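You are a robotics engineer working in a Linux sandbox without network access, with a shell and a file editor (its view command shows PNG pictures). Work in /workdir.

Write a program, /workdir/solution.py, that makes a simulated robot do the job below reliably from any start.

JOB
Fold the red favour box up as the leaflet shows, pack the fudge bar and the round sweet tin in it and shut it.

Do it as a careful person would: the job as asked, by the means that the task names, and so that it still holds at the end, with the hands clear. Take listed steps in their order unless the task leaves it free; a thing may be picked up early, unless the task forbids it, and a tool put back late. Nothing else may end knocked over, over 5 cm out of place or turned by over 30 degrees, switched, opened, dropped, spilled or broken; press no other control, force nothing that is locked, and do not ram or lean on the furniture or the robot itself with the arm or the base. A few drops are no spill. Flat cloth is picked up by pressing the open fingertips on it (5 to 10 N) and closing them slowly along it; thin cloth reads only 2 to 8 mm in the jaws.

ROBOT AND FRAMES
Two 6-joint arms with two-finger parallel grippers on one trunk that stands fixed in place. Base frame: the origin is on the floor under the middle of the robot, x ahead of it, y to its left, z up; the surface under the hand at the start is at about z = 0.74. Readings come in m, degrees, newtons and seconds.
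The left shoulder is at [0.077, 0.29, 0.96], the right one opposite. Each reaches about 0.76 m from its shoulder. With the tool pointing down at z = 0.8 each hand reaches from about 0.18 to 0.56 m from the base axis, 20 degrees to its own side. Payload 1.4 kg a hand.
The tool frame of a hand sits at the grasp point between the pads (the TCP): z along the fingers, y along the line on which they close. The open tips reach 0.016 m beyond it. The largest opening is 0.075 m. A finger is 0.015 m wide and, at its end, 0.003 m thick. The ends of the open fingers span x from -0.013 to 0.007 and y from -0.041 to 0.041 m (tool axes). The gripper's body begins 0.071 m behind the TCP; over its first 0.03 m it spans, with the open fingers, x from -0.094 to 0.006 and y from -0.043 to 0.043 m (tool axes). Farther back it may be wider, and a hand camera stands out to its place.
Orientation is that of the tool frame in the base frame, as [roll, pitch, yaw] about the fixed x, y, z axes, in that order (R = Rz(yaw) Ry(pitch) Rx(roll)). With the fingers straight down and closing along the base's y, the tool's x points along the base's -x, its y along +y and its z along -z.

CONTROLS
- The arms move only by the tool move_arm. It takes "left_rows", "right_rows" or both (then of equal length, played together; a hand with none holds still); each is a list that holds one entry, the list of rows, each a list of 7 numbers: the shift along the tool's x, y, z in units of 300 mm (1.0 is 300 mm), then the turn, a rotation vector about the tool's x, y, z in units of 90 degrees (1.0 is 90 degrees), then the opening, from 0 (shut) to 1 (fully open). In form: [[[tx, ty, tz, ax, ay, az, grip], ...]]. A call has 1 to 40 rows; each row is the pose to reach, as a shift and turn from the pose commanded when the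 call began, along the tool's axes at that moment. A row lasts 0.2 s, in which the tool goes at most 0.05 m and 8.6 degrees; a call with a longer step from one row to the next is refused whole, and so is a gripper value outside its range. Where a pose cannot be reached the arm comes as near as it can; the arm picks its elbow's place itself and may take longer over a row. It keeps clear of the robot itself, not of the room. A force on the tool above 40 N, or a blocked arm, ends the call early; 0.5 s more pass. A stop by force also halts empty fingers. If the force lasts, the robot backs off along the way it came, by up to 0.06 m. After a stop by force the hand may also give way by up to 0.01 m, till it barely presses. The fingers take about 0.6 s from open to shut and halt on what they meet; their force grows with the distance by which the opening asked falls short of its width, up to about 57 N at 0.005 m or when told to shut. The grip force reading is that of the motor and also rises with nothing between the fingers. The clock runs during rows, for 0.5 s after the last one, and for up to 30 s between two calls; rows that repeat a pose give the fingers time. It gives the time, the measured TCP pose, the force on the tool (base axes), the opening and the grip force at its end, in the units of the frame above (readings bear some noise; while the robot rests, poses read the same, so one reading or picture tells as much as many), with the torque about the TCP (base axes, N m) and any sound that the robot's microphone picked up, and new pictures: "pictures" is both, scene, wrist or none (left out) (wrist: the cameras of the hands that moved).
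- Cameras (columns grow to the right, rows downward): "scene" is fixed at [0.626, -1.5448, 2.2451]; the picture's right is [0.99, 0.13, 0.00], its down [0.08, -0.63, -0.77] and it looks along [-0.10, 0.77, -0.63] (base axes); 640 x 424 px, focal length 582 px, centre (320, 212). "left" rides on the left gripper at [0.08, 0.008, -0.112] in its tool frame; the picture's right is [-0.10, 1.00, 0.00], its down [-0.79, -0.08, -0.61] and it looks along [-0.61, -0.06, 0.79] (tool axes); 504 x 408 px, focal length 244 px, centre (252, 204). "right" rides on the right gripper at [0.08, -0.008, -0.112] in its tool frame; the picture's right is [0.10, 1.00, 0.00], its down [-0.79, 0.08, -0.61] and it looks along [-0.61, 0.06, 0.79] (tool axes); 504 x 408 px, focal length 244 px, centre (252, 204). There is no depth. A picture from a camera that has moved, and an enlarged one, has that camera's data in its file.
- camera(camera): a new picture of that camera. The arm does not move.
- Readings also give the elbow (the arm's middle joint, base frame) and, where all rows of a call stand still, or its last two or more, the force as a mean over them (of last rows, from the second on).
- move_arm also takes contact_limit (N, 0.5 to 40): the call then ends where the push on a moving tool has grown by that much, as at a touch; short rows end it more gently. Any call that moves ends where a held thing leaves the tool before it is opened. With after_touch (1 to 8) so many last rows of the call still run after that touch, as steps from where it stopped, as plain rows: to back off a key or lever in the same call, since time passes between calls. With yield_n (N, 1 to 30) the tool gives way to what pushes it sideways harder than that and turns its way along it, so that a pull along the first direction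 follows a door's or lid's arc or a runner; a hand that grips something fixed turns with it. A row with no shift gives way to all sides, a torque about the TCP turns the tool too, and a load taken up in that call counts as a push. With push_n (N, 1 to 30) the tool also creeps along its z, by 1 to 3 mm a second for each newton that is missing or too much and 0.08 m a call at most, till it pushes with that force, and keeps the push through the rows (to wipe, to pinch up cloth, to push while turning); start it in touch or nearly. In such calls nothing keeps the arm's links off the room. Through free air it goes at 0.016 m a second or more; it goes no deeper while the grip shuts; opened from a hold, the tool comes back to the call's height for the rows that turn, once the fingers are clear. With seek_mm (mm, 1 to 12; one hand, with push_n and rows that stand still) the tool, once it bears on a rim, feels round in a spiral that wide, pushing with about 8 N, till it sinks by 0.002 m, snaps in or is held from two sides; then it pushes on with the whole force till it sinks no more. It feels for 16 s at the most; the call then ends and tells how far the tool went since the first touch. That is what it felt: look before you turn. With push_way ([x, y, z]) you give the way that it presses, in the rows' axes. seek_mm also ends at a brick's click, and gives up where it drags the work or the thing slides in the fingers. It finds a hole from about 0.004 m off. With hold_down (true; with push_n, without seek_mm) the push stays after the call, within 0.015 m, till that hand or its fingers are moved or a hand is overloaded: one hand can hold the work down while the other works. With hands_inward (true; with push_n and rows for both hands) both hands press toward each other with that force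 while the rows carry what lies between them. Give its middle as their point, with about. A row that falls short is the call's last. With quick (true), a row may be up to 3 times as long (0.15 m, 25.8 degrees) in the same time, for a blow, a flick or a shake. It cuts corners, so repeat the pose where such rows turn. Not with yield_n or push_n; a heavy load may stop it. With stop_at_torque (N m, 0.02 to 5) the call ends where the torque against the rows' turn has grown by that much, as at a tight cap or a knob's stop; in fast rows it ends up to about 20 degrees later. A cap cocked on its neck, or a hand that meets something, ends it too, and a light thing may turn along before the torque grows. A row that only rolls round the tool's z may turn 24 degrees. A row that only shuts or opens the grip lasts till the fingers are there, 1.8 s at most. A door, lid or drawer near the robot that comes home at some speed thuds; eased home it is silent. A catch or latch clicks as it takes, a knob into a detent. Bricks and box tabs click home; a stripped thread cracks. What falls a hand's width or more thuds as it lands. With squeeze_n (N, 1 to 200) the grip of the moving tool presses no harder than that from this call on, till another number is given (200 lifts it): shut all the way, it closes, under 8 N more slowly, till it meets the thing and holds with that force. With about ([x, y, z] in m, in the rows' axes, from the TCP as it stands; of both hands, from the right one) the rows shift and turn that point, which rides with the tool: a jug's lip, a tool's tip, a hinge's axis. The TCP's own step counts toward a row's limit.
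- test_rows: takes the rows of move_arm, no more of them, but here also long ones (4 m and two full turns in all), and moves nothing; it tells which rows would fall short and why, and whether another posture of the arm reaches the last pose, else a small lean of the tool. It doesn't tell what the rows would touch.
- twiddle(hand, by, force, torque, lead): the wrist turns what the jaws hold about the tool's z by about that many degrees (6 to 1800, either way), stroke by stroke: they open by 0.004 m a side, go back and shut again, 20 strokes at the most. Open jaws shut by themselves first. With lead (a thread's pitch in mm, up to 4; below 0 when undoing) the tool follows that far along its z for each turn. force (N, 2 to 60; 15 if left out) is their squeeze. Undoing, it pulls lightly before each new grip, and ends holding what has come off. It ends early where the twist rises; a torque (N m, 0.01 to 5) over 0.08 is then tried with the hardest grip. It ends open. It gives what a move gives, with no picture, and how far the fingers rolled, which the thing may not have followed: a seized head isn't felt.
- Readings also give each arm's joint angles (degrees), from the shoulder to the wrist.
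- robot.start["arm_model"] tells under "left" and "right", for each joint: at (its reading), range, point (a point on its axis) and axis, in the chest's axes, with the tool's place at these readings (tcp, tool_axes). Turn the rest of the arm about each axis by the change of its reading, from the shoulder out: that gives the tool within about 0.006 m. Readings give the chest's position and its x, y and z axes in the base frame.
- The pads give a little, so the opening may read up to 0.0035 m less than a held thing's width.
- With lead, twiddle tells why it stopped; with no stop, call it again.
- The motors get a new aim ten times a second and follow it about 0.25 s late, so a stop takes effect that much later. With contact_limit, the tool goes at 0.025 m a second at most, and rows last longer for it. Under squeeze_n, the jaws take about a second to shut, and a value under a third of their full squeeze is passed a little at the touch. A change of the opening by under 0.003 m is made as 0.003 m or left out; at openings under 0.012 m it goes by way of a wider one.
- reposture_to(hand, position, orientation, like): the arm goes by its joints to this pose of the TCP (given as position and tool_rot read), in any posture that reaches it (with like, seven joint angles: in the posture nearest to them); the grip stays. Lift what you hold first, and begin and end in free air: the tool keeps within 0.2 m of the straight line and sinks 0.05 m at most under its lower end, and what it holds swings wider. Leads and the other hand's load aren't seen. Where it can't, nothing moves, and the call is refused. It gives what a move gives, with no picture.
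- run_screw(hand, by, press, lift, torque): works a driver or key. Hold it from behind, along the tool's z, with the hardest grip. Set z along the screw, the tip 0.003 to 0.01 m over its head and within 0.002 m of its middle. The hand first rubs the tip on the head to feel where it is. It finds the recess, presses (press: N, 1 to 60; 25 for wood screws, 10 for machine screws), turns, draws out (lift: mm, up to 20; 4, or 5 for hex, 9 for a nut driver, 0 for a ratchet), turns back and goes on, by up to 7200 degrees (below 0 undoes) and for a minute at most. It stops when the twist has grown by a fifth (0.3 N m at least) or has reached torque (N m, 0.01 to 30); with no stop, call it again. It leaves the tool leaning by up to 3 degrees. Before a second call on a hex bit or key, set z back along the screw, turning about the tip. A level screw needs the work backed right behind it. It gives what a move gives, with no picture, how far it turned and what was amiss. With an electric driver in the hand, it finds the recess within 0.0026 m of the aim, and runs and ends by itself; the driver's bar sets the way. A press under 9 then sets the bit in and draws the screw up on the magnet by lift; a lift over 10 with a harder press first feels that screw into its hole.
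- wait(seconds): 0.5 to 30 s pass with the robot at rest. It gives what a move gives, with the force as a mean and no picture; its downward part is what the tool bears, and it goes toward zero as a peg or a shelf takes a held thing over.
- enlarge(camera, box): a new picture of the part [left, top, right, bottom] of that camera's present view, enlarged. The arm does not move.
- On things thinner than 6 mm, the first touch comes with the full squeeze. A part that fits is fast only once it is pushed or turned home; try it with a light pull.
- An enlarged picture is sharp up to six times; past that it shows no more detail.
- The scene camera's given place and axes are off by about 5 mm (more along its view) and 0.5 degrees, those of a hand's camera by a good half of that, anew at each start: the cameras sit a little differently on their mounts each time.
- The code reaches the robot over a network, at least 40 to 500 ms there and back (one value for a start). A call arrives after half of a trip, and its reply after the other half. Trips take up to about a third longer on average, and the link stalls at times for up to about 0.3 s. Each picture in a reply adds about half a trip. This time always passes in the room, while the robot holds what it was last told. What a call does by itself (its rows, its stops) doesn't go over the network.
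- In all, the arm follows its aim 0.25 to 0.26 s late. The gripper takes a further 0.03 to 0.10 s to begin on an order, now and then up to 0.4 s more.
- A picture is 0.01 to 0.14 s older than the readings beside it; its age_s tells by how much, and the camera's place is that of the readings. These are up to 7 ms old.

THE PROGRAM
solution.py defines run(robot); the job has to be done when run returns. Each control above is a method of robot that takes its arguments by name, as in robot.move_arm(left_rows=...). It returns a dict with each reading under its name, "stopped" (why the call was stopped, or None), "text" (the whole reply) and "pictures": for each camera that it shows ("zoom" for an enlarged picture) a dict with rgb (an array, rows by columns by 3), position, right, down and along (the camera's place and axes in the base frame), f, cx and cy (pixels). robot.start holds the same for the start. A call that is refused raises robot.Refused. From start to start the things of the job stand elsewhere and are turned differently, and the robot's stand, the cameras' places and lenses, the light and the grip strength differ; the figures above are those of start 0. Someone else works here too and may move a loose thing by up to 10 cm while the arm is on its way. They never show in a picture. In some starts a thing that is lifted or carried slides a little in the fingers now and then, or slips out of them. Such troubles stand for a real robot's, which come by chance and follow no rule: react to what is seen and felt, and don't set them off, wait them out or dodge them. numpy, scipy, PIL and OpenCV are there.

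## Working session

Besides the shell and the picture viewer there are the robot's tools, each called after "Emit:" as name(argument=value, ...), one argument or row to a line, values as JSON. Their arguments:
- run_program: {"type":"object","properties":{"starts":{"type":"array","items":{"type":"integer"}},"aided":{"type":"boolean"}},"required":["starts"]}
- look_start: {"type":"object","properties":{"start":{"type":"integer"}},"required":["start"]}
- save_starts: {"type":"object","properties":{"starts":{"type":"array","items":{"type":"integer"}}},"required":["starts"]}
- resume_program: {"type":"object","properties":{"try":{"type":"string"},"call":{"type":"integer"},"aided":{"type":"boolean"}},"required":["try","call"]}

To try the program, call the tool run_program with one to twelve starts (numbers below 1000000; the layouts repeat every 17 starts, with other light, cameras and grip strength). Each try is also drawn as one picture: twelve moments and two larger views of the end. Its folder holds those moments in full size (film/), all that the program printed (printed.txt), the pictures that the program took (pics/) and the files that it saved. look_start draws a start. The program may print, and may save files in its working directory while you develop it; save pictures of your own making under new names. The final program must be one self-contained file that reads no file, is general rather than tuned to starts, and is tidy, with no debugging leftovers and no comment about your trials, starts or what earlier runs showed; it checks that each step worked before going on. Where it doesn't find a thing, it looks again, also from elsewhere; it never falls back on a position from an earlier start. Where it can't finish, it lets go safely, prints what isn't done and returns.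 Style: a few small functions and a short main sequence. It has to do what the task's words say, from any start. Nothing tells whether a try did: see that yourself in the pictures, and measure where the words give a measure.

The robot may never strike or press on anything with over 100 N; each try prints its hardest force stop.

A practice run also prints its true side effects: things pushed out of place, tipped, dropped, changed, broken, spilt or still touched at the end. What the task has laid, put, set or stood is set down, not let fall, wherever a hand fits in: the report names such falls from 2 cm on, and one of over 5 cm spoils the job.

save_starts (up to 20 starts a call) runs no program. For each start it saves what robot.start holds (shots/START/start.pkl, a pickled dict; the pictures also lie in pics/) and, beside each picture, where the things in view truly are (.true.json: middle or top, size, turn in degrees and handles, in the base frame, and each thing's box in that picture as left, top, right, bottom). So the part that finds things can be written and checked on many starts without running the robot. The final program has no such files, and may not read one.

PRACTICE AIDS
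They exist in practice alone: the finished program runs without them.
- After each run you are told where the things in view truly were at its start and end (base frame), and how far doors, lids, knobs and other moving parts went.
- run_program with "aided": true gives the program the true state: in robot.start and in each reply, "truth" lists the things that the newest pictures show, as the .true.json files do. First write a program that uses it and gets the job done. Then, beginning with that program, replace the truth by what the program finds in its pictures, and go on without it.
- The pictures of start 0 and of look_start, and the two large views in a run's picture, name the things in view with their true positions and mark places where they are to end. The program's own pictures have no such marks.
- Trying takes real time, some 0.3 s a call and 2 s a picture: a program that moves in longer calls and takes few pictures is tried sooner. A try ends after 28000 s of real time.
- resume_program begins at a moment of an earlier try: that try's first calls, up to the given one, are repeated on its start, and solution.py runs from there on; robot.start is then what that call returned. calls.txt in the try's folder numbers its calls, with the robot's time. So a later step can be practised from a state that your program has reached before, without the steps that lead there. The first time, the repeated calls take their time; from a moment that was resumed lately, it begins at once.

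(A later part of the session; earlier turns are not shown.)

```bash
cd /workdir/dev; cat > /tmp/e.py <<'E'
from ed import *
sub('g','''    arm.move(pinch(-1.6, JAWS, JAWS), pinch(-1.6, JAWS, JAWS, 22))
    arm.move(pinch(-1.6, 0.069, 0.049, 22), squeeze_n=14)
    arm.move(*[pinch(roll, arm.width, 0.049, 20) for roll in (5, 25, 47)])
''','''    arm.move(pinch(-1.6, JAWS, JAWS), pinch(-1.6, JAWS, JAWS, 15))
    arm.move(pinch(-1.6, 0.069, 0.049, 15), squeeze_n=7)
    arm.move(*[pinch(roll, arm.width, 0.049, 20) for roll in (0, 5, 25, 47)], squeeze_n=14)
''')
E
PYTHONPATH=. python3 /tmp/e.py;  python3 go.py real 11,13,15 front,toA,back from=sur set="CHEAT=1"; python3 mapshow.py front back; ls /tmp/map_*
```

```text
resume try 051_start11 call 39
resume try 051_start13 call 39
resume try 051_start15 call 39
front   XXXXX XXXXX XXXXX X#XXX X#XXX | XXXXX #XXXX #4XXX #2XXX X3XXX | #XXXX #.XXX #.XXX #.XXX #.XXX | #.XXX #..XX #..XX #.1XX #.3XX | #..XX #...X #...X #...X #..XX
back    X2999 X2999 #2999 ####9 #X### | 5..19 5..19 5..29 51229 54499 | ..... ..... ....2 ....2 ...22 | ..... ..... ..... ....X ...XX | 14XXX ...4X ...XX ..XXX .XXXX
/tmp/map_back.npy
/tmp/map_earsL.npy
/tmp/map_front.npy
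/tmp/map_lockR.npy
```

Emit:
resume_program(
  try="051_start15",
  call=39,
  aided=true,
)

```text
start 15: the program ran to its end; ended at 138 s after 67 calls; force stops 0; side effects: favour is still touched; picture: runs/052_start15/film.png
truly, at the start (base frame, m): red favour box middle [0.346, 0.249, 0.741], turned -38.0 degrees; fudge bar middle [0.623, -0.015, 0.758], turned -164.0 degrees; red favour box inside top [0.348, 0.252, 0.743], turned -38.0 degrees; round sweet tin middle [0.645, -0.118, 0.759], turned -168.0 degrees; water jug middle [0.531, -0.629, 0.865], turned 135.0 degrees; red favour box left outer wall middle [0.235, 0.335, 0.741], turned to 0.0 degrees (shut 90.0, open 0.0); red favour box front wall middle [0.286, 0.171, 0.741], turned to 0.0 degrees (shut 90.0, open 0.0); red favour box left front ear middle [0.18, 0.254, 0.741], turned to -0.0 degrees (shut 90.0, open 0.0); red favour box left wall top middle [0.206, 0.357, 0.741], turned to 0.0 degrees (shut 90.0, open 0.0); red favour box back wall middle [0.407, 0.327, 0.741], turned to -0.0 degrees (shut 90.0, open 0.0); red favour box left back ear middle [0.299, 0.409, 0.741], turned to 0.0 degrees (shut 90.0, open 0.0); red favour box left inner wall middle [0.178, 0.379, 0.741], turned to 0.0 degrees (shut 90.0, open 0.0); red favour box right outer wall middle [0.457, 0.163, 0.741], turned to 0.0 degrees (shut 90.0, open 0.0); red favour box right front ear middle [0.393, 0.089, 0.741], turned to -0.0 degrees (shut 90.0, open 0.0); red favour box right back ear middle [0.513, 0.244, 0.741], turned to 0.0 degrees (shut 90.0, open 0.0); red favour box lid middle [0.466, 0.404, 0.741], turned to 0.0 degrees (shut 90.0, open 0.0)
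truly, at the end (base frame, m): red favour box middle [0.349, 0.2, 0.741], turned -55.0 degrees; fudge bar middle [0.624, -0.015, 0.758], turned -164.0 degrees; red favour box inside top [0.353, 0.203, 0.743], turned -55.0 degrees; round sweet tin middle [0.645, -0.118, 0.759], turned -168.0 degrees; red favour box right outer wall middle [0.431, 0.086, 0.742], turned to 0.5 degrees (shut 90.0, open 0.0); red favour box right front ear middle [0.368, 0.048, 0.772], turned to -0.9 degrees (shut 90.0, open 0.0); red favour box right wall top middle [0.452, 0.056, 0.742], turned to 0.4 degrees (shut 90.0, open 0.0); red favour box front wall middle [0.29, 0.158, 0.773], turned to 77.6 degrees (shut 90.0, open 0.0); red favour box right back ear middle [0.5, 0.142, 0.763], turned to 0.5 degrees (shut 90.0, open 0.0); red favour box right inner wall middle [0.473, 0.028, 0.743], turned to 0.2 degrees (shut 90.0, open 0.0); red favour box back wall middle [0.423, 0.253, 0.764], turned to 42.8 degrees (shut 90.0, open 0.0); red favour box left lid wing middle [0.411, 0.394, 0.831], turned to 0.2 degrees (shut 90.0, open 0.0); red favour box tuck flap middle [0.536, 0.333, 0.895], turned to 1.4 degrees (shut 90.0, open 0.0); red favour box lid middle [0.481, 0.294, 0.83], turned to 0.6 degrees (shut 90.0, open 0.0); red favour box right lid wing middle [0.552, 0.196, 0.832], turned to 1.2 degrees (shut 90.0, open 0.0); red favour box left back ear middle [0.344, 0.362, 0.763], turned to 0.1 degrees (shut 90.0, open 0.0)
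truly, parts that move: red favour box left outer wall turns from 90 (shut) to 0 (open) degrees: 0 at the start, 0 to 0.2 on the way, 0 at the end; red favour box front wall turns from 90 (shut) to 0 (open) degrees: 0 at the start, 0 to 140.1 on the way, 77.6 at the end; red favour box left front ear turns from 90 (shut) to 0 (open) degrees: -0 at the start, -8 to -0 on the way, -0.9 at the end; red favour box left wall top turns from 90 (shut) to 0 (open) degrees: 0 at the start, 0 to 0 on the way, 0 at the end; red favour box back wall turns from 90 (shut) to 0 (open) degrees: -0 at the start, -0.1 to 54.1 on the way, 42.8 at the end; red favour box left back ear turns from 90 (shut) to 0 (open) degrees: 0 at the start, 0 to 0.2 on the way, 0.1 at the end; red favour box left inner wall turns from 90 (shut) to 0 (open) degrees: 0 at the start, 0 to 0 on the way, -0 at the end; red favour box right outer wall turns from 90 (shut) to 0 (open) degrees: 0 at the start, -1.2 to 1.4 on the way, 0.5 at the end
```

```bash
cd /workdir; W=150 dev/last.sh
```

```text
/workdir/runs/052_start15
+ 43 look ratchet_front 147/149 73/79 86/92  d 0 -1 0
. 44 het_front l 54 -70 7 e -6 -1 -1 F 0 1 2 w75.0  
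. 46 het_front l 58 -71 -1 e -2 -2 -2 F -1 1 17 w75.0  
. 47 het_front l 58 -71 -1 e -2 -2 -2 F -1 0 18 w68.4 [345 248 -38] 
. 48 het_front l 57 -56 -6 e -3 5 -7 F 1 -2 9 w48.1 [347 250 -38] fw:18 
. 49 het_front l 60 -73 49 e 0 -4 -2 F 2 1 -1 w75.0  
+ 52 look ratchet_front 145/147 71/77 79/89  d 0 -1 0 fw:16/18
+ 56 look ratchet_front 146/148 71/77 79/91  d 0 0 0
. 57 het_front l 56 -69 6 e -4 0 -1 F 0 -1 1 w75.0  
. 59 het_front l 58 -69 -1 e -2 0 -2 F -3 -1 14 w74.9  
. 60 het_front l 58 -69 -1 e -2 0 -2 F 1 -1 14 w64.7 [346 249 -38] 
. 61 het_front l 57 -62 -2 e -3 0 -3 F 0 -4 14 w57.9  fw:68 
. 62 het_front l 60 -72 50 e 0 -3 -1 F 0 1 0 w74.9 [346 250 -38] fw:30 
+ 65 look ratchet_front 132/137 72/77 71/93  d 0 -2 0 fw:30/30
. 67 oop_front l 55 -98 13 e -5 0 -1 F 1 0 0 w74.9  
. 68 oop_front l 62 -69 36 e 2 6 4 F -1 0 2 w3.9 [352 257 -35] fw:68 
. 69 end_front l 64 -31 20 e 2 5 -2 F 0 3 13 w3.5 [357 259 -35] fw:139 rfe:-3 lfe:-3 
. 71 end_front l 61 -76 36 e -1 -5 -1 F 2 0 -1 w2.7 [348 249 -38 z2 t1] fw:82 rfe:-1 lfe:-1 
+ 74 look fold_front_wall 146/149 54/55 136/167  d -1 -3 -1 fw:83/81
MARK front 74 t=87 [349 251 -37 z2 t1] fw:81
. 75 carry l 73 -111 36 e 0 0 0 F -3 0 1 w2.7 [358 207 -53 z2 t1] 
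. 76 end_front l 59 -74 33 e -2 -3 -3 F -1 0 3 w2.7 [356 206 -54] fw:83 
+ 79 look carry 147/151 52/53 179/201  d 0 -1 0
MARK toA 79 t=90 [356 206 -54] fw:83
. 80 let_go l 48 -75 87 e 2 2 0 F 1 0 -1 w39.8  fw:78 
+ 84 look hold 145/150 172/180 232/262  d 0 0 0 fw:77/78
+ 88 look hold 130/136 163/171 77/108  d 0 -1 0
. 89 hold r 55 -73 32 e 0 1 1 F 1 -2 1 w2.3  
. 90 end_front r 55 -68 30 e 0 3 -2 F 1 -2 9 w2.3 [358 211 -54] fw:81 
+ 94 look fold_back_wall 130/133 32/33 17/19  d 0 -1 0
. 95 lip_under r 79 -63 99 e 4 2 -1 F 1 -4 0 w2.3 [371 199 -56 z70 t17] 
. 96 lip_under l -42 280 45 e 1 -4 -1 F -1 4 -2 w74.8 [367 200 -55 z71 t17] 
. 97 lip_under r 59 -84 30 e 1 -10 -2 F 1 -2 18 w2.3 [349 200 -54 z3 t3] fw:86 
. 98 let_go r 80 -86 79 e -1 4 -1 F 0 0 -2 w40.3  fw:78 
. 100 pin r 79 -28 -3 e -1 -8 -4 F 1 -2 21 w0.0 [349 200 -54] bw:5 l:4 
. 102 back_wall l -100 158 222 e -1 3 0 F 1 0 -2 w74.8 [349 200 -55] bw:43 l:1 
. 103 back_wall r 77 -26 2 e -2 1 5 F 2 2 5 w0.0  
+ 106 look fold_back_wall 147/179 38/71 28/32  d 0 0 0 fw:78/78 bw:42/43 l:1/1
! <run_path>.Failed: the back wall is not folded far enough
. 106  l -106 166 221 e -1 0 0 F 0 -1 -2 w74.8  
. 106  r 74 -12 2 e -2 1 5 F 2 2 5 w0.0  
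```

```bash
cd /workdir/dev; cat > /tmp/e.py <<'E'
from ed import *
sub('g','''*map(fork, (8, 22, 40, 58, 76, 94, 110)),
                     fork(88, 4), fork(66, 0), fork(54, 0), fork(54, 0, 0.06))''','''*map(fork, (8, 22, 40, 58, 76, 94, 112, 128)),
                     fork(105, 4), fork(80, 0), fork(54, 0), fork(54, 0, 0.06))''')
sub('g','for angle in (85, 110)))','for angle in (100, 128)))')
sub('g','''    rig.left.move(*steps[2:])
    rig.right.move(Step(rig.right.tool))''','''    rig.left.move(*steps[2:-4])
    rig.call("wait", seconds=3)
    rig.left.move(*steps[-4:])
    rig.right.move(Step(rig.right.tool))''')
E
PYTHONPATH=. python3 /tmp/e.py;  python3 go.py local 15 back from=toA set="CHEAT=1;FILM=('fold_back_wall',);EYE=(.5,-.1,.3)" cols=3; python3 -c "
from dry import *
import cProfile
cProfile.run('detail(earsL,(.38,.21,-90))','/tmp/prof')
import pstats;pstats.Stats('/tmp/prof').sort_stats('tottime').print_stats(8)" | cut -c1-150 | grep -v '^$'; python3 mapshow.py earsL earsR
```

```text
. 89 hold r 55 -74 32 e 0 1 1 F 1 -1 2 w2.5 [367 206 -55] 
. 95 lip_under r 73 -63 99 e 0 0 -1 F 0 0 0 w2.4 [375 200 -56 z66 t18] fw:77 bw:4 rlw:4 
. 96 lip_under l -43 284 46 e 0 0 0 F 0 0 0 w75.0 [374 199 -56 z65 t18] 
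. 97 lip_under r 55 -72 32 e 0 -1 -1 F 1 -2 17 w2.4 [368 205 -56] fw:81 l:5 
! plan pin r 2:c275
. 100 pin r 81 -22 1 e 1 -2 -1 F 3 -2 24 w-2.0  Rf-/f=24
. 102 back_wall l -81 -107 126 e 1 3 2 F 0 3 2 w75.1 [365 205 -54] bw:116 l:26 tf:5 rlw:-9 Lf+/tf=4 Lf+/l=2 Lf-/tf=5
. 104 back_wall l -109 159 215 e 0 0 0 F 0 0 0 w75.0  fw:72 bw:57 l:3 rlw:-2 Lf-/tf=4
. 105 back_wall r 80 -22 1 e 0 0 0 F 0 0 0 w-1.8  Rf-/f=22
MARK back 108 t=130 [365 205 -54] fw:72 bw:57 l:3 tf:4 rlw:-2
 real 22s
earsL (0.38, 0.21, -90) 6swee:c13 7swee:c25
Thu Dec 24 04:37:10 2026    /tmp/prof
         159660 function calls (159652 primitive calls) in 3.916 seconds
   Ordered by: internal time
   List reduced from 269 to 8 due to restriction <8>
   ncalls  tottime  percall  cumtime  percall filename:lineno(function)
     4440    0.870    0.000    0.870    0.000 {method 'reduce' of 'numpy.ufunc' objects}
       52    0.572    0.011    0.572    0.011 {built-in method scipy.spatial._distance_pybind.cdist_euclidean}
     1115    0.397    0.000    0.401    0.000 /workdir/dev/src/a_geom.py:75(apply)
      884    0.379    0.000    1.423    0.002 /workdir/dev/src/c_motion.py:38(distance_to_panel)
      884    0.372    0.000    0.568    0.001 /workdir/dev/src/b_vision.py:22(beside)
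       52    0.339    0.007    3.438    0.066 /workdir/dev/src/c_motion.py:140(gaps)
      107    0.214    0.002    0.215    0.002 /workdir/dev/src/a_geom.py:167(hull)
        4    0.081    0.020    3.742    0.936 /workdir/dev/src/c_motion.py:166(plan)
earsL   #8.15 #8228 #8119 #8159 #819X | #1... #.... #1..3 #1233 #23XX | 94111 931.. 933.. 921.X 91XXX | 992.. 997.. 991.. 992XX 9XXXX | 997XX 995.. 9961X 99XXX XXXXX
earsR   94111 95... 92... XXXXX XXXXX | #1... #.... #.... #.... XXX2. | #8.15 #8.15 #9.18 X8118 #9189 | X#999 X#999 X#999 X#999 X#999 | XX#99 XX#99 XX#99 XX#99 XX##X
```

```bash
cd /workdir/dev; cat > /tmp/e.py <<'E'
from ed import *
sub('f','for x in (50, 80) for y in (-20, 0)])','for x in (80, 96) for y in (-25, -5)])')
sub('g','94, 112, 128))','94, 110, 126))')
sub('g','for angle in (100, 128)))','for angle in (100, 126)))')
E
PYTHONPATH=. python3 /tmp/e.py;  python3 go.py local 15 back from=toA set="CHEAT=1" | tail -7
cat > ld.py <<'E'
from base import *
import zlib,json,copy
from PIL import Image
_P={}
def pics(d):
    if d not in _P:
        _P[d]={}
        for f in glob.glob(d+'/pics/*.png'):
            a=np.array(Image.open(f).convert('RGB'));_P[d][zlib.crc32(np.ascontiguousarray(a[::7,::7]).tobytes())]=f
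    return _P[d]
def load(f,after=True):
    st=pickle.load(open(f,'rb'));P=pics(os.path.dirname(f));t=Tracker.__new__(Tracker);t.__dict__.update(st['tracker'])
    if after: t.state=st['after']
    V=[View(c,dict(p,rgb=np.array(Image.open(P[p['rgb']]).convert('RGB'))),a) for c,p,a in st['views']]
    for v in V: t.hide_robot(v)
    return st,t,V
def looks(run): return sorted(glob.glob(f'/workdir/runs/{run}/look*.pkl'))
def grid(ims,cols,name='z',scale=1):
    h=max(i.shape[0] for i in ims);w=max(i.shape[1] for i in ims);o=np.zeros((h*-(-len(ims)//cols),w*cols,3),np.uint8)
    for k,i in enumerate(ims): o[k//cols*h:k//cols*h+i.shape[0],k%cols*w:k%cols*w+i.shape[1]]=np.nan_to_num(i)
    Image.fromarray(cv2.resize(o,None,fx=scale,fy=scale,interpolation=cv2.INTER_AREA)).save(f'/workdir/pics/{name}.png')
E
python3 -c "
from ld import *
I=[]
for s in(0,3,5,10,12,16):
    st,t,V=load(looks(f'051_start{s}')[-1]);print([v.rgb.shape for v in V]);I+=[cv2.resize(v.rgb,(504,408),interpolation=cv2.INTER_AREA) for v in V]
grid(I,6,scale=.6)"
```

```text
? plan pin r 2:c19
. 100 pin r 98 -27 0 e 2 -2 -1 F 3 -1 24 w-2.0  Rf-/f=23 Rf+/f=1
. 102 back_wall l -82 -104 129 e 0 1 -1 F 0 2 1 w75.0 [366 205 -55] bw:123 l:15 rlw:-1 Lf+/tf=2 Lf+/l=3 Lf-/tf=2
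. 104 back_wall l -109 159 215 e 0 0 0 F 0 0 0 w75.0  fw:72 bw:61 l:3 Lf-/tf=2
. 105 back_wall r 97 -27 0 e 0 0 0 F 0 0 1 w-1.8  Rf-/f=22
MARK back 108 t=129 [366 205 -55] fw:72 bw:61 l:3 rfe:-2
 real 21s
[(424, 640, 3), (408, 504, 3), (408, 504, 3)]
[(424, 640, 3), (408, 504, 3), (408, 504, 3)]
[(424, 640, 3), (408, 504, 3), (408, 504, 3)]
[(424, 640, 3), (408, 504, 3), (408, 504, 3)]
[(424, 640, 3), (408, 504, 3), (408, 504, 3)]
[(424, 640, 3), (408, 504, 3), (408, 504, 3)]
```

View /workdir/pics/z.png

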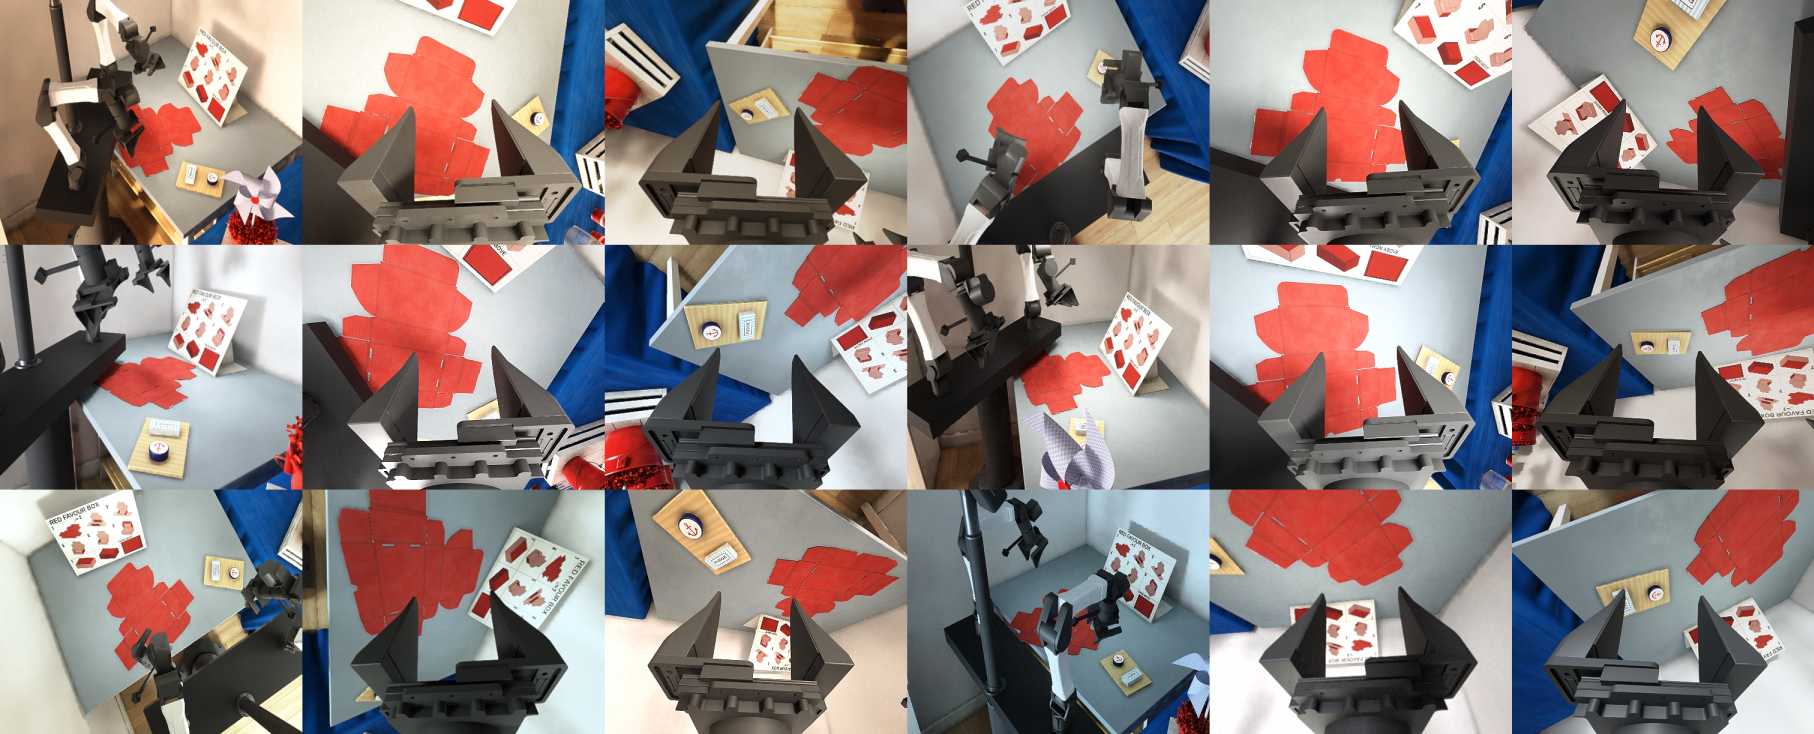

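```bash
cd /workdir/dev; cat > src/d_room.py <<'E'
# ---------------------------------------------------------------- seeing the table and the goods

SIZES = {"board": mm(140, 220, 9), "fudge bar": mm(90, 44, 19), "sweet tin": mm(54, 54, 20)}
CORNERS = np.array([(1, 1), (-1, 1), (-1, -1), (1, -1)]) / 2
CIRCLE = np.array([(cos(angle), sin(angle)) for angle in range(0, 360, 10)]) / 2


def level_grid(centre, reach, cell):
    steps = np.arange(-reach, reach, cell)
    return centre + np.stack(np.meshgrid(steps, steps, [0], indexing="ij"), -1)[:, :, 0]


CELL = 0.005
PLAN = level_grid((0.55, 0, TABLE), 0.85, CELL)


def cell_of(points):
    return tuple(np.moveaxis(((points - PLAN[0, 0]) / CELL + 0.5).clip(0, len(PLAN) - 1).astype(int), -1, 0)[:2])


def rectify(view, eye, image, grid):
    """The image's values at these points of the room; NaN where the view does not show them."""
    points = apply(inv(eye), grid)
    return np.where(view.shows(points), sample(image, view.project(points)), np.nan)


def bright_rims(view, eye, name, grid):
    """A map that is positive just inside the edges of a thing of this kind and negative just outside them."""
    rgb = np.log(cv2.GaussianBlur(np.float32(view.rgb), (0, 0), 1) + 20)
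    shade = rgb[..., 1] - rgb[..., 2] if name == "board" else rgb.min(2)
    slope = np.nan_to_num(np.gradient(rectify(view, eye, shade, grid)))
    slope /= norm(slope, axis=0) + 0.02
    return -np.gradient(slope[0], axis=0) - np.gradient(slope[1], axis=1)


def best_outline(name, rims, grid, sides=(0, 0)):
    """How well a thing fits a map of rims at best, and the pose of its top there. Its sides may show beside the top."""
    cell, fits = grid[1, 0, 0] - grid[0, 0, 0], []
    half = int(SIZES[name].max() / cell)
    for yaw in range(0, 180, 180 if name == "sweet tin" else 2):
        top = (CIRCLE if name == "sweet tin" else CORNERS) * SIZES[name][:2] @ spin(Z, -yaw)[:2, :2]
        outline = cv2.convexHull(np.int32(16 * (np.r_[top, top + sides][:, ::-1] / cell + half)))
        shape = cv2.fillConvexPoly(np.zeros((2 * half + 1,) * 2), outline, 1, shift=4)
        score = cv2.filter2D(rims, -1, shape, borderType=cv2.BORDER_CONSTANT) * 16 / cv2.arcLength(outline, True)
        fits.append((score.max(), pose(grid.reshape(-1, 3)[score.argmax()], yaw * Z)))
    return max(fits, key=lambda fit: fit[0])


class Room:
    """A plan of the table: where it is bare, where something pale stands on it or by it, and where the loose things lie."""

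    def __init__(self):
        self.votes, self.things = np.zeros((4, *PLAN.shape[:2]), np.float32), {}
        self.to_edge = self.to_tall = np.ones(PLAN.shape[:2])

    def add(self, view, eye, box):
        """Count what a picture shows at each cell. The bare table is the smooth region round the flat blank."""
        rgb = np.log(cv2.GaussianBlur(np.float32(view.rgb), (0, 0), 1.5) + 20)
        smooth = (norm(np.gradient(rgb, axis=(0, 1)), axis=0).max(2) < 0.012) & ~view.red & np.isinf(view.cover)
        regions = ndimage.label(ndimage.binary_opening(smooth, iterations=2))[0]
        round_blank = apply(inv(eye) @ box, 1.1 * np.concatenate([points[cut] for points, _, cut in RIMS.values()]))
        counts = np.bincount(regions[view.index(view.project(round_blank))], minlength=regions.max() + 1)
        bare = (counts[regions] > 8) & (regions > 0)
        if bare.any():
            tint = rgb - np.median(rgb[bare], 0)
            pale = (np.ptp(tint, axis=2) < 0.25) & (tint.mean(2) > -0.3)
            maps = np.ones_like(bare), ndimage.binary_dilation(bare, iterations=4), pale
            self.votes[:3] += np.nan_to_num([rectify(view, eye, image, PLAN) for image in maps])
            self.votes[3] += bright_rims(view, eye, "board", PLAN + SIZES["board"] * Z)

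    def survey(self, panels):
        """Draw the plan from the pictures that have been counted."""
        seen, bare, pale, rims = self.votes
        blank = np.min([beside(name, apply(inv(T), PLAN)) for name, T in panels.items()], 0) < 0.015
        bare = blank | ndimage.binary_closing(blank | (bare > 0.3 * seen), iterations=3)
        tall = ndimage.binary_opening(~bare & (pale > 0.5 * seen), iterations=1)
        score, self.things["board"] = best_outline("board", rims / (seen + 1), PLAN + SIZES["board"] * Z)
        if score < 0.25:
            raise Failed("the board with the goods is not to be seen")
        board = self.gap_to("board", PLAN) < 0.03
        self.to_edge, self.to_tall = (CELL * (ndimage.distance_transform_edt(free) - ndimage.distance_transform_edt(~free))
                                      for free in (bare | board, ~tall | board))
        self.debug = score, bare, tall

    def gap_to(self, name, points):
        outside = abs(apply(inv(self.things[name]), points) + SIZES[name] * Z / 2) - SIZES[name] / 2
        return norm(outside.clip(0), axis=-1) + outside[..., :2].max(-1).clip(max=0) * (outside[..., 2] < 0)

    def gap(self, points):
        """How far these points are from the table and from what is on it."""
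        return np.min([points[..., 2] - TABLE, self.to_tall[cell_of(points)] + 0.2 * (points[..., 2] - TABLE),
                       *(self.gap_to(name, points) for name in self.things)], 0)


E
cat > rm.py <<'E'
from ld import *
I=[];R={}
for s in(0,2,3,5,7,8,10,11,12,13,15,16):
    room=Room()
    for k,f in enumerate(looks(f'051_start{s}')[:8]):
        st,t,V=load(f);box=on_table(*t.state[[0,1,5]])
        for v in V[:1 if k==0 else 3]: room.add(v,t.camera(v,t.state),box)
    try: room.survey(panel_poses(box,[0]*16))
    except Failed as e: print(s,e);continue
    sc,bare,tall=room.debug;R[s]=room.__dict__
    g=np.mean([st['T'][n]['centre'] for n in('fudge bar','round sweet tin')],0)
    print(s,round(sc,2),(room.things['board'][:2,3]-g[:2])*1000,end='; ')
    seen,b,p,_=room.votes
    im=np.stack([255*(room.to_tall<0),200*b/(seen+1e-6)+55*bare,255*(room.gap_to('board',PLAN+.005*Z)<0)+60*(seen==0)],-1).clip(0,255)[50:260,40:320][::-1,::-1]
    I.append(im)
pickle.dump(R,open('/tmp/rooms.pkl','wb'));grid(I,4,scale=1.3)
E
python3 rm.py
```

```text
0 0.55 [-3.  0.]; 2 0.37 [0.5 2.5]; 3 0.43 [-4.5  3.5]; 5 0.57 [4.  5.5]; 7 0.51 [-5.  -3.5]; 8 0.57 [-2.  4.]; 10 0.5 [-4.5  3.5]; 11 0.53 [-2.5  3. ]; 12 0.54 [0.5 1. ]; 13 0.53 [-3.  -6.5]; 15 0.55 [-4.  -3.5]; 16 0.56 [-2. -1.]; 
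```

View /workdir/pics/z.png

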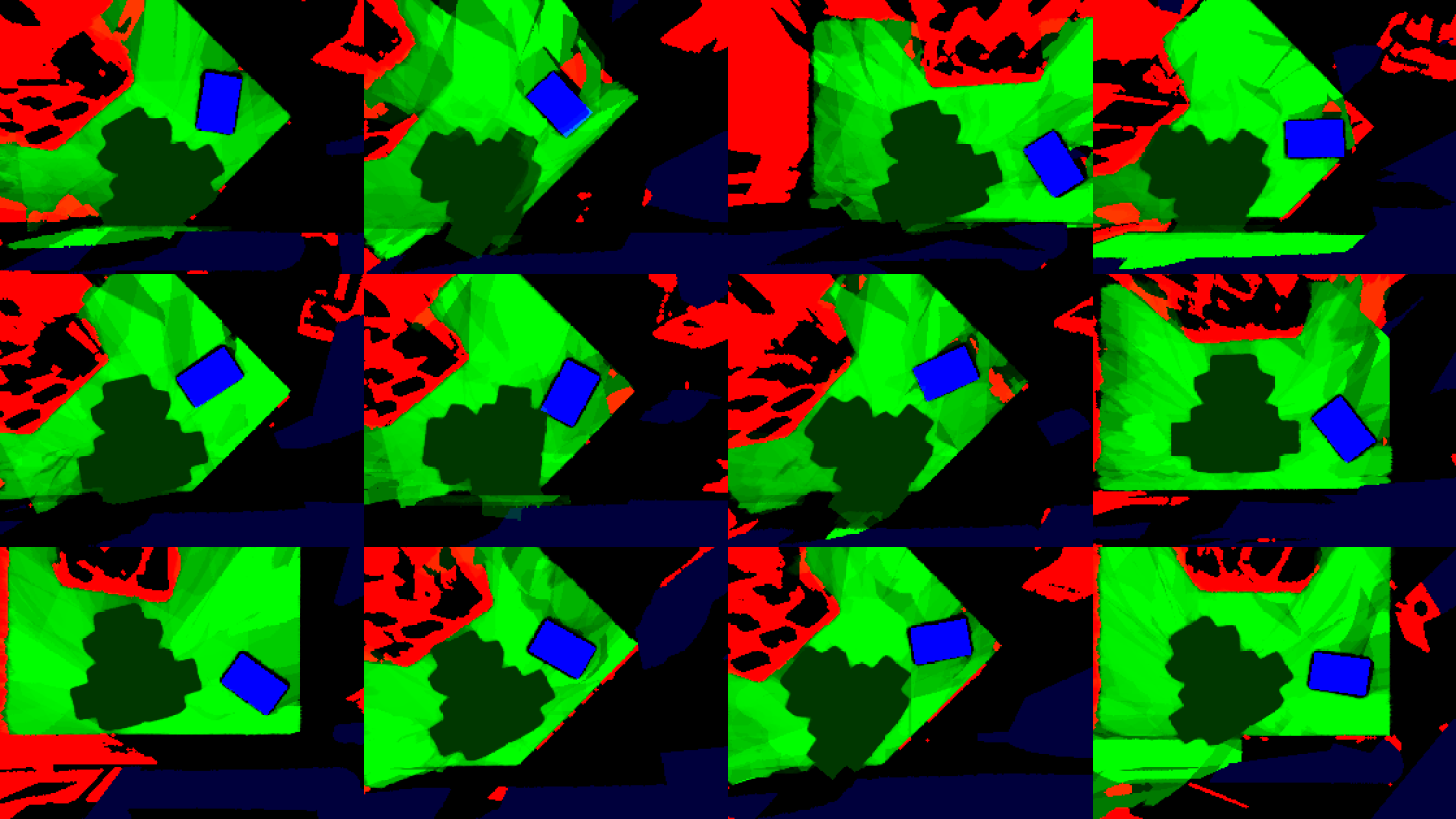

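```bash
cd /workdir/dev; grep look ../runs/051_start2/log.txt; for s in 0 3 5 7 8 10 11 12 13 15 16; do grep look ../runs/051_start$s/log.txt | head -2 | cut -d' ' -f5-7 | tr '\n' '|'; echo; done; python3 -c "
from ld import *
I=[]
for f in looks('051_start2')[:3]:
    st,t,V=load(f);print(t.state[ERRORS['right']][6:12],t.state[ERRORS['left']][6:12]);v=V[2];im=v.rgb.copy()
    for p in t.edges(v,t.state)[0]: cv2.circle(im,np.clip(p,-9,999).astype(int).tolist(),1,(0,255,0),-1)
    I.append(im)
grid(I,3)
for s in(0,3,5,7,8,10,11,12,13,15,16):
    x=pickle.load(open(looks(f'051_start{s}')[7],'rb'))['after'];print(x[ERRORS['left']][9:12],x[ERRORS['right']][9:12])
"
```

```text
+ 5 look find_blank 189/226 122/123 0/0  d 0 0 -1
+ 11 look find_blank 169/208 110/119 8/110  d 0 0 -1
+ 15 look find_blank 192/229 110/118 5/127  d 0 0 -1
+ 19 look find_blank 182/226 110/118 3/92  d 0 0 0
+ 24 look find_blank 183/211 137/153 12/130  d 0 0 0
+ 28 look find_blank 199/240 127/135 10/134  d 0 0 0
+ 32 look find_blank 200/239 129/153 10/144  d 0 0 0
+ 38 look st_sur 190/223 143/161 2/114  d 0 1 0
150/166 151/152 102/111|155/184 128/141 115/132|
147/155 151/155 116/119|135/143 170/178 127/134|
95/119 134/137 0/0|119/149 128/140 69/101|
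205/234 120/120 0/5|182/186 195/209 82/92|
157/176 120/124 0/0|181/190 134/149 67/74|
154/180 142/143 101/103|183/223 104/113 79/116|
137/142 187/196 86/92|203/211 149/160 99/105|
198/198 173/183 72/74|192/197 146/150 78/85|
187/191 158/167 26/26|195/203 160/166 87/92|
214/236 158/163 0/0|163/167 158/179 69/118|
86/93 170/183 72/75|151/159 134/140 72/78|
[0. 0. 0. 0. 0. 0.] [ 0.   0.1  0.   2.  -1.  -2.8]
[ 0.   0.   0.   0.2 -0.6 -0.4] [-0.   0.1  0.1  2.3 -1.  -2.9]
[ 0.   0.1  0.  -0.2 -0.8 -0.7] [-0.   0.1  0.1  2.4 -1.  -3. ]
[ 0.   0.1 -1.7] [-4.1 -0.6  2.3]
[-2.5  1.2 -1.6] [ 2.1 -0.9  0.3]
[-1.4 -0.1 -1. ] [-1.2  1.9  0.7]
[ 1.4 -0.8 -2.5] [1.1 0.7 4.9]
[-2.4 -0.1  0.8] [-1.1  0.5  0.6]
[-1.1  1.4  3. ] [ 1.1 -0.8 -0.7]
[ 1.9 -0.8  1.6] [ 1.2 -0.7  2.4]
[-2.   2.4 -1.2] [-2.4  1.9 -4.2]
[ 1.2  0.2 -2.7] [ 1.6  0.3 -2.6]
[-1.   2.4 -1.4] [1.8 1.4 1.4]
[-0.5 -1.5  0.9] [ 0.8  2.5 -3.6]
```

View /workdir/pics/z.png

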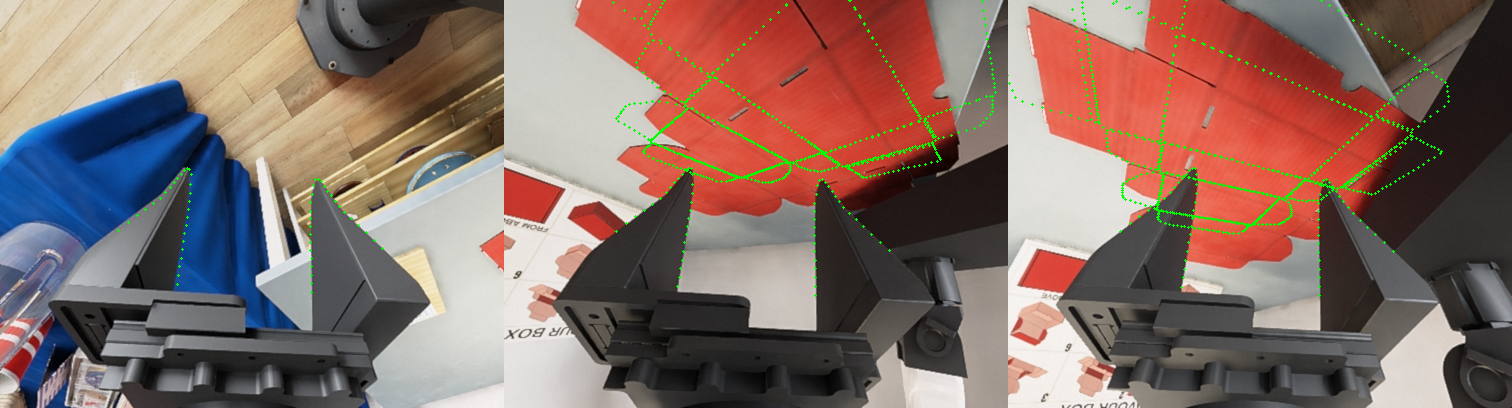

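```bash
cd /workdir/dev; cat > /tmp/e.py <<'E'
from ed import *
fn('b','''
    def search(self, views, state, index, spread, far):
        """The state with these entries changed to what fits the pictures best; `spread` moves the rims about so `far`."""
        rims = []
        for view in views:
            poses = self.panels_seen(view, state)
            points, along = (part[view.due(poses)[0]][::2] for part in box_rims(poses)[:2])
            rims.append((view, apply(inv(poses["floor"]), points), along @ poses["floor"][:3, :3]))

        def scores(states, tolerance):
            return sum(view.support(apply(T, points), apply(T, along) - T[:, None, :3, 3], tolerance).sum(1)
                       for view, points, along in rims for T in [inv(self.camera(view, states)) @ floor_pose(states)])

        best, reach = state[None], far
        for tolerance in [t for t in (0.03, 0.015, 0.008) if t < far] + [0.004]:
            count = int(np.clip(24 * (reach / tolerance)**3, 400, 40000))
            states = best[np.arange(count) % len(best)]
            states[len(best):, index] += RANDOM.uniform(-1, 1, (count - len(best), 3)) * spread * reach / far
            merits = np.concatenate([scores(part, tolerance) for part in np.array_split(states, count // 400)])
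            best, reach = states[np.argsort(-merits, kind="stable")[:8]], 0.8 * tolerance
        return best[0]
''')
sub('b','''        state, prior = guess, inv(self.doubt)
''','''        state, prior = guess, inv(self.doubt)
        guess = np.r_[guess[:ANGLES.stop], self.state[ANGLES.stop:]]
''')
sub('b','return state, doubt, due, found','return state, doubt, due.sum(1), found.sum(1)')
sub('harness.py',"r[2].sum(1),r[3].sum(1)","r[2],r[3]")
sub('b','FLOOR, ANGLES = slice(0, 6), slice(6, 22)','SLIDE, TILT, ANGLES = [0, 1, 5], [2, 3, 4], slice(6, 22)')
fn('e','''
    def look(self, span=0.32, ranges=((0.015, 5), (0.14, 45))):
        """Find the box and the angles of its creases anew, and return the views that bear them out."""
        views, tracker = [self.view(camera, span) for camera in ("scene", "left", "right")], self.tracker
        tracker.reset(SLIDE, (0.015, 0.015, 4))
        tracker.reset(TILT, (0.0004, 0.2, 0.15), (TABLE + CARD / 2, 0, 0))
        for crease in CREASES:
            tracker.reset([slot(crease)], 1 if crease in self.known else 5, self.known.get(crease))
        for arm in self.arms:
            tracker.reset(JITTER[arm.hand], JITTER_SPREAD * (6 if arm.has_box or norm(arm.preload) > 2 else 1), 0)
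        for far, turn in ranges:
            guess = tracker.search(views, tracker.state, SLIDE, (far, far, turn), far)
            for view in views[1:]:
                if view.camera not in self.trusted:
                    guess = tracker.search([view], guess, ERRORS[view.camera].start + np.arange(9, 12), 10, 0.06)
            for crease in sorted(self.bent, key=slot):
                guess = tracker.scan(views, guess, crease)
            state, doubt, due, found = tracker.fit(views, guess)
            if found.sum() > 0.5 * due.sum() + 20:
                fitting = [view for view, good in zip(views, found >= 0.4 * due) if good]
                tracker.state, tracker.doubt = (state, doubt) if fitting == views else tracker.fit(fitting, guess)[:2]
                self.trusted |= {view.camera for view, good in zip(views, found > 0.6 * due + 20) if good}
                self.bent.clear()
                return fitting
        raise Failed("the box is not to be seen")
''')
sub('b','def fit(self, views, guess, reaches):','def fit(self, views, guess):')
sub('b','for reach in reaches:','for reach in (14, 8, 4, 3, 3):')
sub('e','self.known, self.bent = dict.fromkeys(CREASES, 0), set()','self.known, self.bent, self.trusted = dict.fromkeys(CREASES, 0), set(), set()')
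s=open(path('e')).read().replace('[[0, 1, 5]]','[SLIDE]');open(path('e'),'w').write(s)
sub('d','''        tall = ndimage.binary_opening(~bare & (pale > 0.5 * seen), iterations=1)
''','''        patches = ndimage.label(ndimage.binary_opening(~bare & (pale > 0.5 * seen) & (PLAN[..., 0] > 0.28)))[0]
        tall = (patches > 0) & (np.bincount(patches.ravel())[patches] * CELL**2 > 0.012)
        tall = ndimage.binary_closing(tall, iterations=20) & ~bare | tall
''')
E
PYTHONPATH=. python3 /tmp/e.py
cat >> ld.py <<'E'
def replay(f,rig=None,**k):
    """run Rig.look on a saved look; with rig given, keep its tracker"""
    st,t,V=load(f,False);r=Rig.__new__(Rig);r.__dict__.update(dict(trusted={'left','right'}),**st['rig']);r.readings=st['readings'];r.tracker=rig.tracker if rig else t
    if rig: r.trusted=rig.trusted
    if k.pop('first',0): r.trusted=set()
    r.left,r.right=r.arms=Arm.__new__(Arm),Arm.__new__(Arm)
    for a,d in zip(r.arms,st['arms']): a.__dict__.update(d);a.rig=r
    for v in V: r.tracker.hide_robot(v)
    r.view=lambda c,s=0:[v for v in V if v.camera==c][0];r.st=st;r.V=V;r.good=r.look(**k);return r
E
cat > rm.py <<'E'
from ld import *
I=[];R={}
for s in(0,2,3,5,7,8,10,11,12,13,15,16):
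    room=Room();r=None;o=''
    for k,f in enumerate(looks(f'051_start{s}')[:8]):
        r=replay(f,r,**({} if k else dict(first=1,ranges=[(.35,180)])));t=r.tracker;o+=f'{len(r.good)}{len(r.trusted)} '
        for v in r.good:
            if v.camera in r.trusted: room.add(v,t.camera(v,t.state),r.box)
    try: room.survey(r.panels())
    except Failed as e: print(s,e);continue
    sc,bare,tall=room.debug;R[s]=room.__dict__
    g=np.mean([r.st['T'][n]['centre'] for n in('fudge bar','round sweet tin')],0)
    print(s,o,round(sc,2),(room.things['board'][:2,3]-g[:2])*1000,(r.box[:2,3]-r.st['T']['red favour box']['centre'][:2])*1000)
    seen,b,p,_=room.votes
    I.append(np.stack([255*(room.to_tall<0),200*b/(seen+1e-6)+55*bare,255*(room.gap_to('board',PLAN+.005*Z)<0)+60*(seen==0)],-1).clip(0,255)[50:260,40:320][::-1,::-1])
pickle.dump(R,open('/tmp/rooms.pkl','wb'));grid(I,4,scale=1)
E
time python3 rm.py; python3 mapshow.py raiseR lockR ears2 raiseL lockL
```

```text
0 33 33 33 33 33 33 33 33  0.57 [-3.  0.] [ 3.8 -0.3]
2 32 33 33 33 33 33 33 33  0.48 [-4.5  2.5] [-9.2 -3.5]
3 33 33 33 33 33 33 33 33  0.49 [-4.5  3.5] [-0.6  0.6]
5 32 32 32 33 33 33 33 33  0.58 [4.  5.5] [5.9 0.4]
7 22 33 33 33 33 33 33 33  0.49 [-5.  -3.5] [-2.7  0.1]
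8 32 33 33 33 33 33 33 33  0.58 [-2.  4.] [0.2 0. ]
10 33 33 33 33 33 33 33 33  0.52 [-4.5  3.5] [-0.6 -1.3]
11 33 33 33 33 33 33 33 33  0.54 [-2.5  3. ] [-4.7  0.6]
12 33 33 33 33 33 33 33 33  0.55 [ 5.5 -4. ] [ 2.1 -4.1]
13 32 33 33 33 33 33 33 33  0.55 [-3.  -6.5] [-0.6 -1.8]
15 32 33 33 33 33 33 33 33  0.55 [-4.  -3.5] [ 1.9 -6. ]
16 33 33 33 33 33 33 33 33  0.58 [-7. -1.] [-1.4 -0.5]
raiseR  ..... ..... 2.... XXXXX XXXXX | #.... #.... X.... #.... XXX3. | #8... X8... X9... X8... X9... | X#9.. X#9.. X#9.. X#9.. X#9.. | XX#.2 XX#.2 XX#.2 XX#.2 XX#26
lockR   #8..X #8.XX #8XXX #XXXX XXXXX | #1111 #.111 #...1 #..1X #1XXX | XXXXX 11111 11111 .111X 11XXX | XXXXX XXXXX #1114 #11XX #XXXX | XXXXX XXXXX XXXXX X#XXX XXXXX
ears2   81111 8.... 8...1 8...1 8..1X | 22222 22111 ..... ..... ....X | .1111 66666 1.112 ..... ...1X | 2.... 41111 7422. 6...X 1.XXX | 91.13 94..3 9515X 98XXX 9XXXX
raiseL  8.... 8.... 8.... 8.... 8.11X | ..... ..... ..... ..... ....X | ..... ..... ..... ..... ...1X | 41... 1.... 1.... 1...X ..XXX | 99XXX 983.X 9825X 98XXX 9XXXX
lockL   81111 81111 81111 84321 8...X | #8311 91111 91111 91111 9111X | 982.. 97211 91111 91111 9111X | 991.. 991.. 99111 9911X 99XXX | 99713 99633 9915X 9#XXX 9XXXX
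real	1m33.936s
user	1m33.059s
sys	0m1.057s
```

View /workdir/pics/z.png

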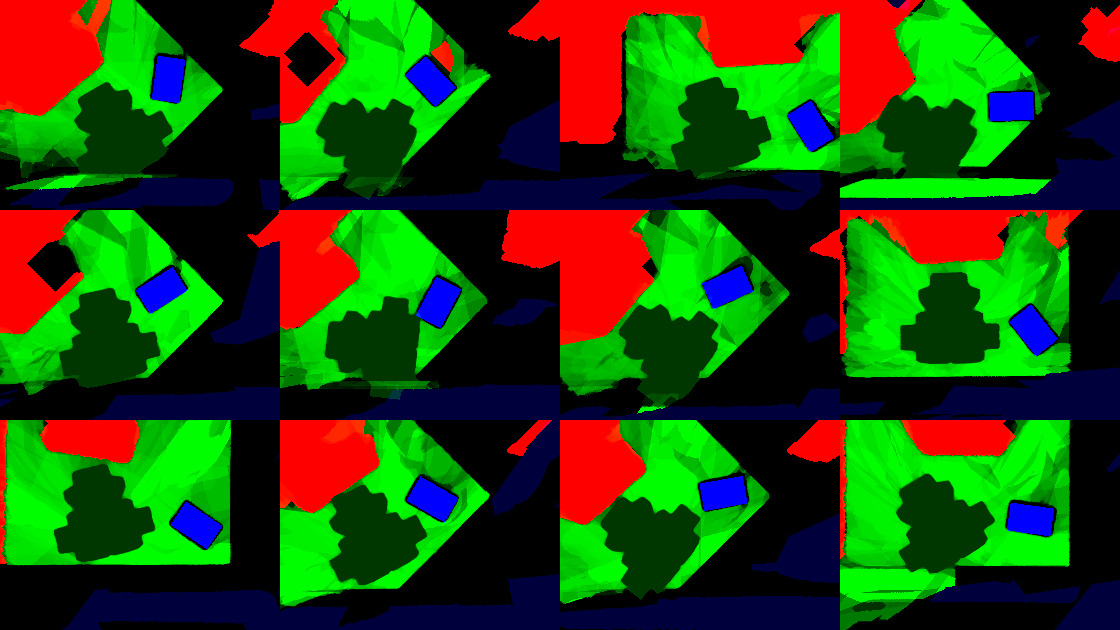

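```bash
cd /workdir/dev; cat > /tmp/e.py <<'E'
from ed import *
sub('d','''        patches = ndimage.label(ndimage.binary_opening(~bare & (pale > 0.5 * seen) & (PLAN[..., 0] > 0.28)))[0]
        tall = (patches > 0) & (np.bincount(patches.ravel())[patches] * CELL**2 > 0.012)
        tall = ndimage.binary_closing(tall, iterations=20) & ~bare | tall
''','')
sub('d','''        self.to_edge, self.to_tall = (CELL''','''        patches = ndimage.label(ndimage.binary_opening(~bare & ~board & (pale > 0.5 * seen) & (PLAN[..., 0] > 0.28)))[0]
        tall = (patches > 0) & (np.bincount(patches.ravel())[patches] * CELL**2 > 0.012)
        self.to_edge, self.to_tall = (CELL''')
sub('d','(bare | board, ~tall | board)','(bare | board, ~tall)')
sub('e','found > 0.6 * due + 20','found > 0.5 * due + 15')
E
PYTHONPATH=. python3 /tmp/e.py; python3 rm.py >/dev/null; cat > t.py <<'E'
from dry import *
ch=lambda v:'.123456789#X'[np.searchsorted([15,25,35,45,55,65,80,100,200,400,9000],v)]
Arm.gaps=lambda s,l,w,p:np.ones((2,len(l),len(BALL_RADIUS)))
def parts(p):
    r=rig_at(p);fold_front_wall(r);L=[c.sum() for n,c,q in LOG]
    return max(L[:-5]),max(L[-5:]),L[-1]
for w in(-90,-75,-60,-45,-30,-10):
    M=np.array([[parts((x,y,w)) for x in np.arange(.26,.45,.02)] for y in(-.06,.1,.18,.26)])
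    print(w,' | '.join(' '.join(''.join(map(ch,r)) for r in M[...,k]) for k in range(3)))
E
python3 t.py; python3 mapshow.py wingL wingR tuck; python3 mapshow.py shut 2>/dev/null
```

```text
-90 XXXXXXXXXX XX##1.3XXX XX##1.14XX XX##2..3XX | XXXXXXXXXX ##.3XXXXXX ##..3XXXXX ##..1XXXXX | ##8....... ##........ ##........ ##........
-75 X##8XXXXXX X##8....XX X##8....3X X##8...14X | #9XXXXXXXX #9...XXXXX #9...2XXXX #9...3XXXX | #9........ #9........ #9........ #9........
wingL   8.1XX 8.9XX 899#X 99##X ###XX | ..... ....3 ...3X 9299X 999#X | 92... 9.... 9.... 9.... 9114X | 9951. 992.. 99... 99..X 99XXX | 99886 99523 9915X 99XXX 9XXXX
wingR   92... 971.. 91... XX#95 XXXXX | ..... ..... 2.... ..... X31.. | 8.1XX 8..XX 8..XX 8...4 8..1X | X#XXX XXXXX XXXXX XXXXX XXXXX | XXXXX XXXXX XXXXX XXXXX XXXXX
tuck    XXXX5 XXXX2 XXX2. XX422 XXXXX | XXXX3 XX443 X4... 3.... X3... | XXXXX XX4XX 82414 8...2 8...X | XXXXX XXXXX XXXXX XXXXX XXXXX | XXXXX XXXXX XXXXX XXXXX XXXXX
shut    XXXXX #XXXX #XXXX XXXX# XXX## | #XXXX #XXXX XXXXX XX#X# 9X#X# | .9### .##XX .#XX# .#### .X#89 | .9##. .6982 .989# .###9 .#99X | 7.... ....# .1.XX ..XXX 1XXXXTraceback (most recent call last):
  File "/workdir/dev/t.py", line 8, in <module>
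    M=np.array([[parts((x,y,w)) for x in np.arange(.26,.45,.02)] for y in(-.06,.1,.18,.26)])
                 ~~~~~^^^^^^^^^
  File "/workdir/dev/t.py", line 5, in parts
    r=rig_at(p);fold_front_wall(r);L=[c.sum() for n,c,q in LOG]
                ~~~~~~~~~~~~~~~^^^
  File "/workdir/dev/src/g_folding.py", line 41, in fold_front_wall
    ratchet_front(arm)
    ~~~~~~~~~~~~~^^^^^
  File "/workdir/dev/src/g_folding.py", line 13, in ratchet_front
    approach(arm, pinch(-1.6, JAWS, JAWS, above=50))
    ~~~~~~~~^^^^^^^^^^^^^^^^^^^^^^^^^^^^^^^^^^^^^^^^
  File "/workdir/dev/src/e_rig.py", line 115, in approach
    steps = arm.plan(*steps)
  File "/workdir/dev/src/c_motion.py", line 178, in plan
    raise Failed(f"the {self.hand} hand cannot reach its work")
base.Failed: the left hand cannot reach its work
```

```bash
cd /workdir/dev; sed -i 's/^def parts(p):/Arm.plan=lambda a,*s:list(s)\ndef parts(p):/; s/for w in(-90,-75,-60,-45,-30,-10)/for w in(-75,-60,-45,-30,-10)/; s/(-.06,.1,.18,.26)/(-.06,.02,.1,.18,.26)/' t.py; python3 t.py; python3 -c "
from dry import *
for p in((.42,.17,-52),(.38,.17,-52),(.36,.12,-45),(.42,.08,-45),(.40,0,-45)): detail(shut,p)
"
```

```text
-75 X##8XXXXXX X##8...XXX X##8....XX X##8....3X X##8...14X | #9XXXXXXXX #9..XXXXXX #9...XXXXX #9...2XXXX #9...3XXXX | #9........ #9........ #9........ #9........ #9........
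-60 ###8..XXXX ###8....XX ###8...... ###8...... ###8.....2 | ##..XXXXXX ##....XXXX ##.....XXX ##.....4XX ##....2XXX | ##........ ##........ ##........ ##........ ##........
-45 ###1XXXXXX ###....... ###....... ###....... ###....... | #9......3X #9......1X #9.......X #9.......4 #9......3X | #9........ #9........ #9........ #9........ #9........
-30 XXXXXXXXXX ##1.....XX ##1....... ##1....... ##1....... | #2........ #2........ #2........ #2........ #2........ | #2........ #2........ #2........ #2........ #2........
-10 XXXXXXXXXX 6...XXXXXX 6........X 6......... 6......... | 6......... .......... .......... .......... .......... | 6......... .......... .......... .......... ..........
shut (0.42, 0.17, -52) 18shut:h22 19shut:h26 20shut:h34
shut (0.38, 0.17, -52) 13brac:j15 15brac:h11 16brac:h31 17brac:h12 30shut:j15
shut (0.36, 0.12, -45)
shut (0.42, 0.08, -45)
shut (0.4, 0, -45)
```

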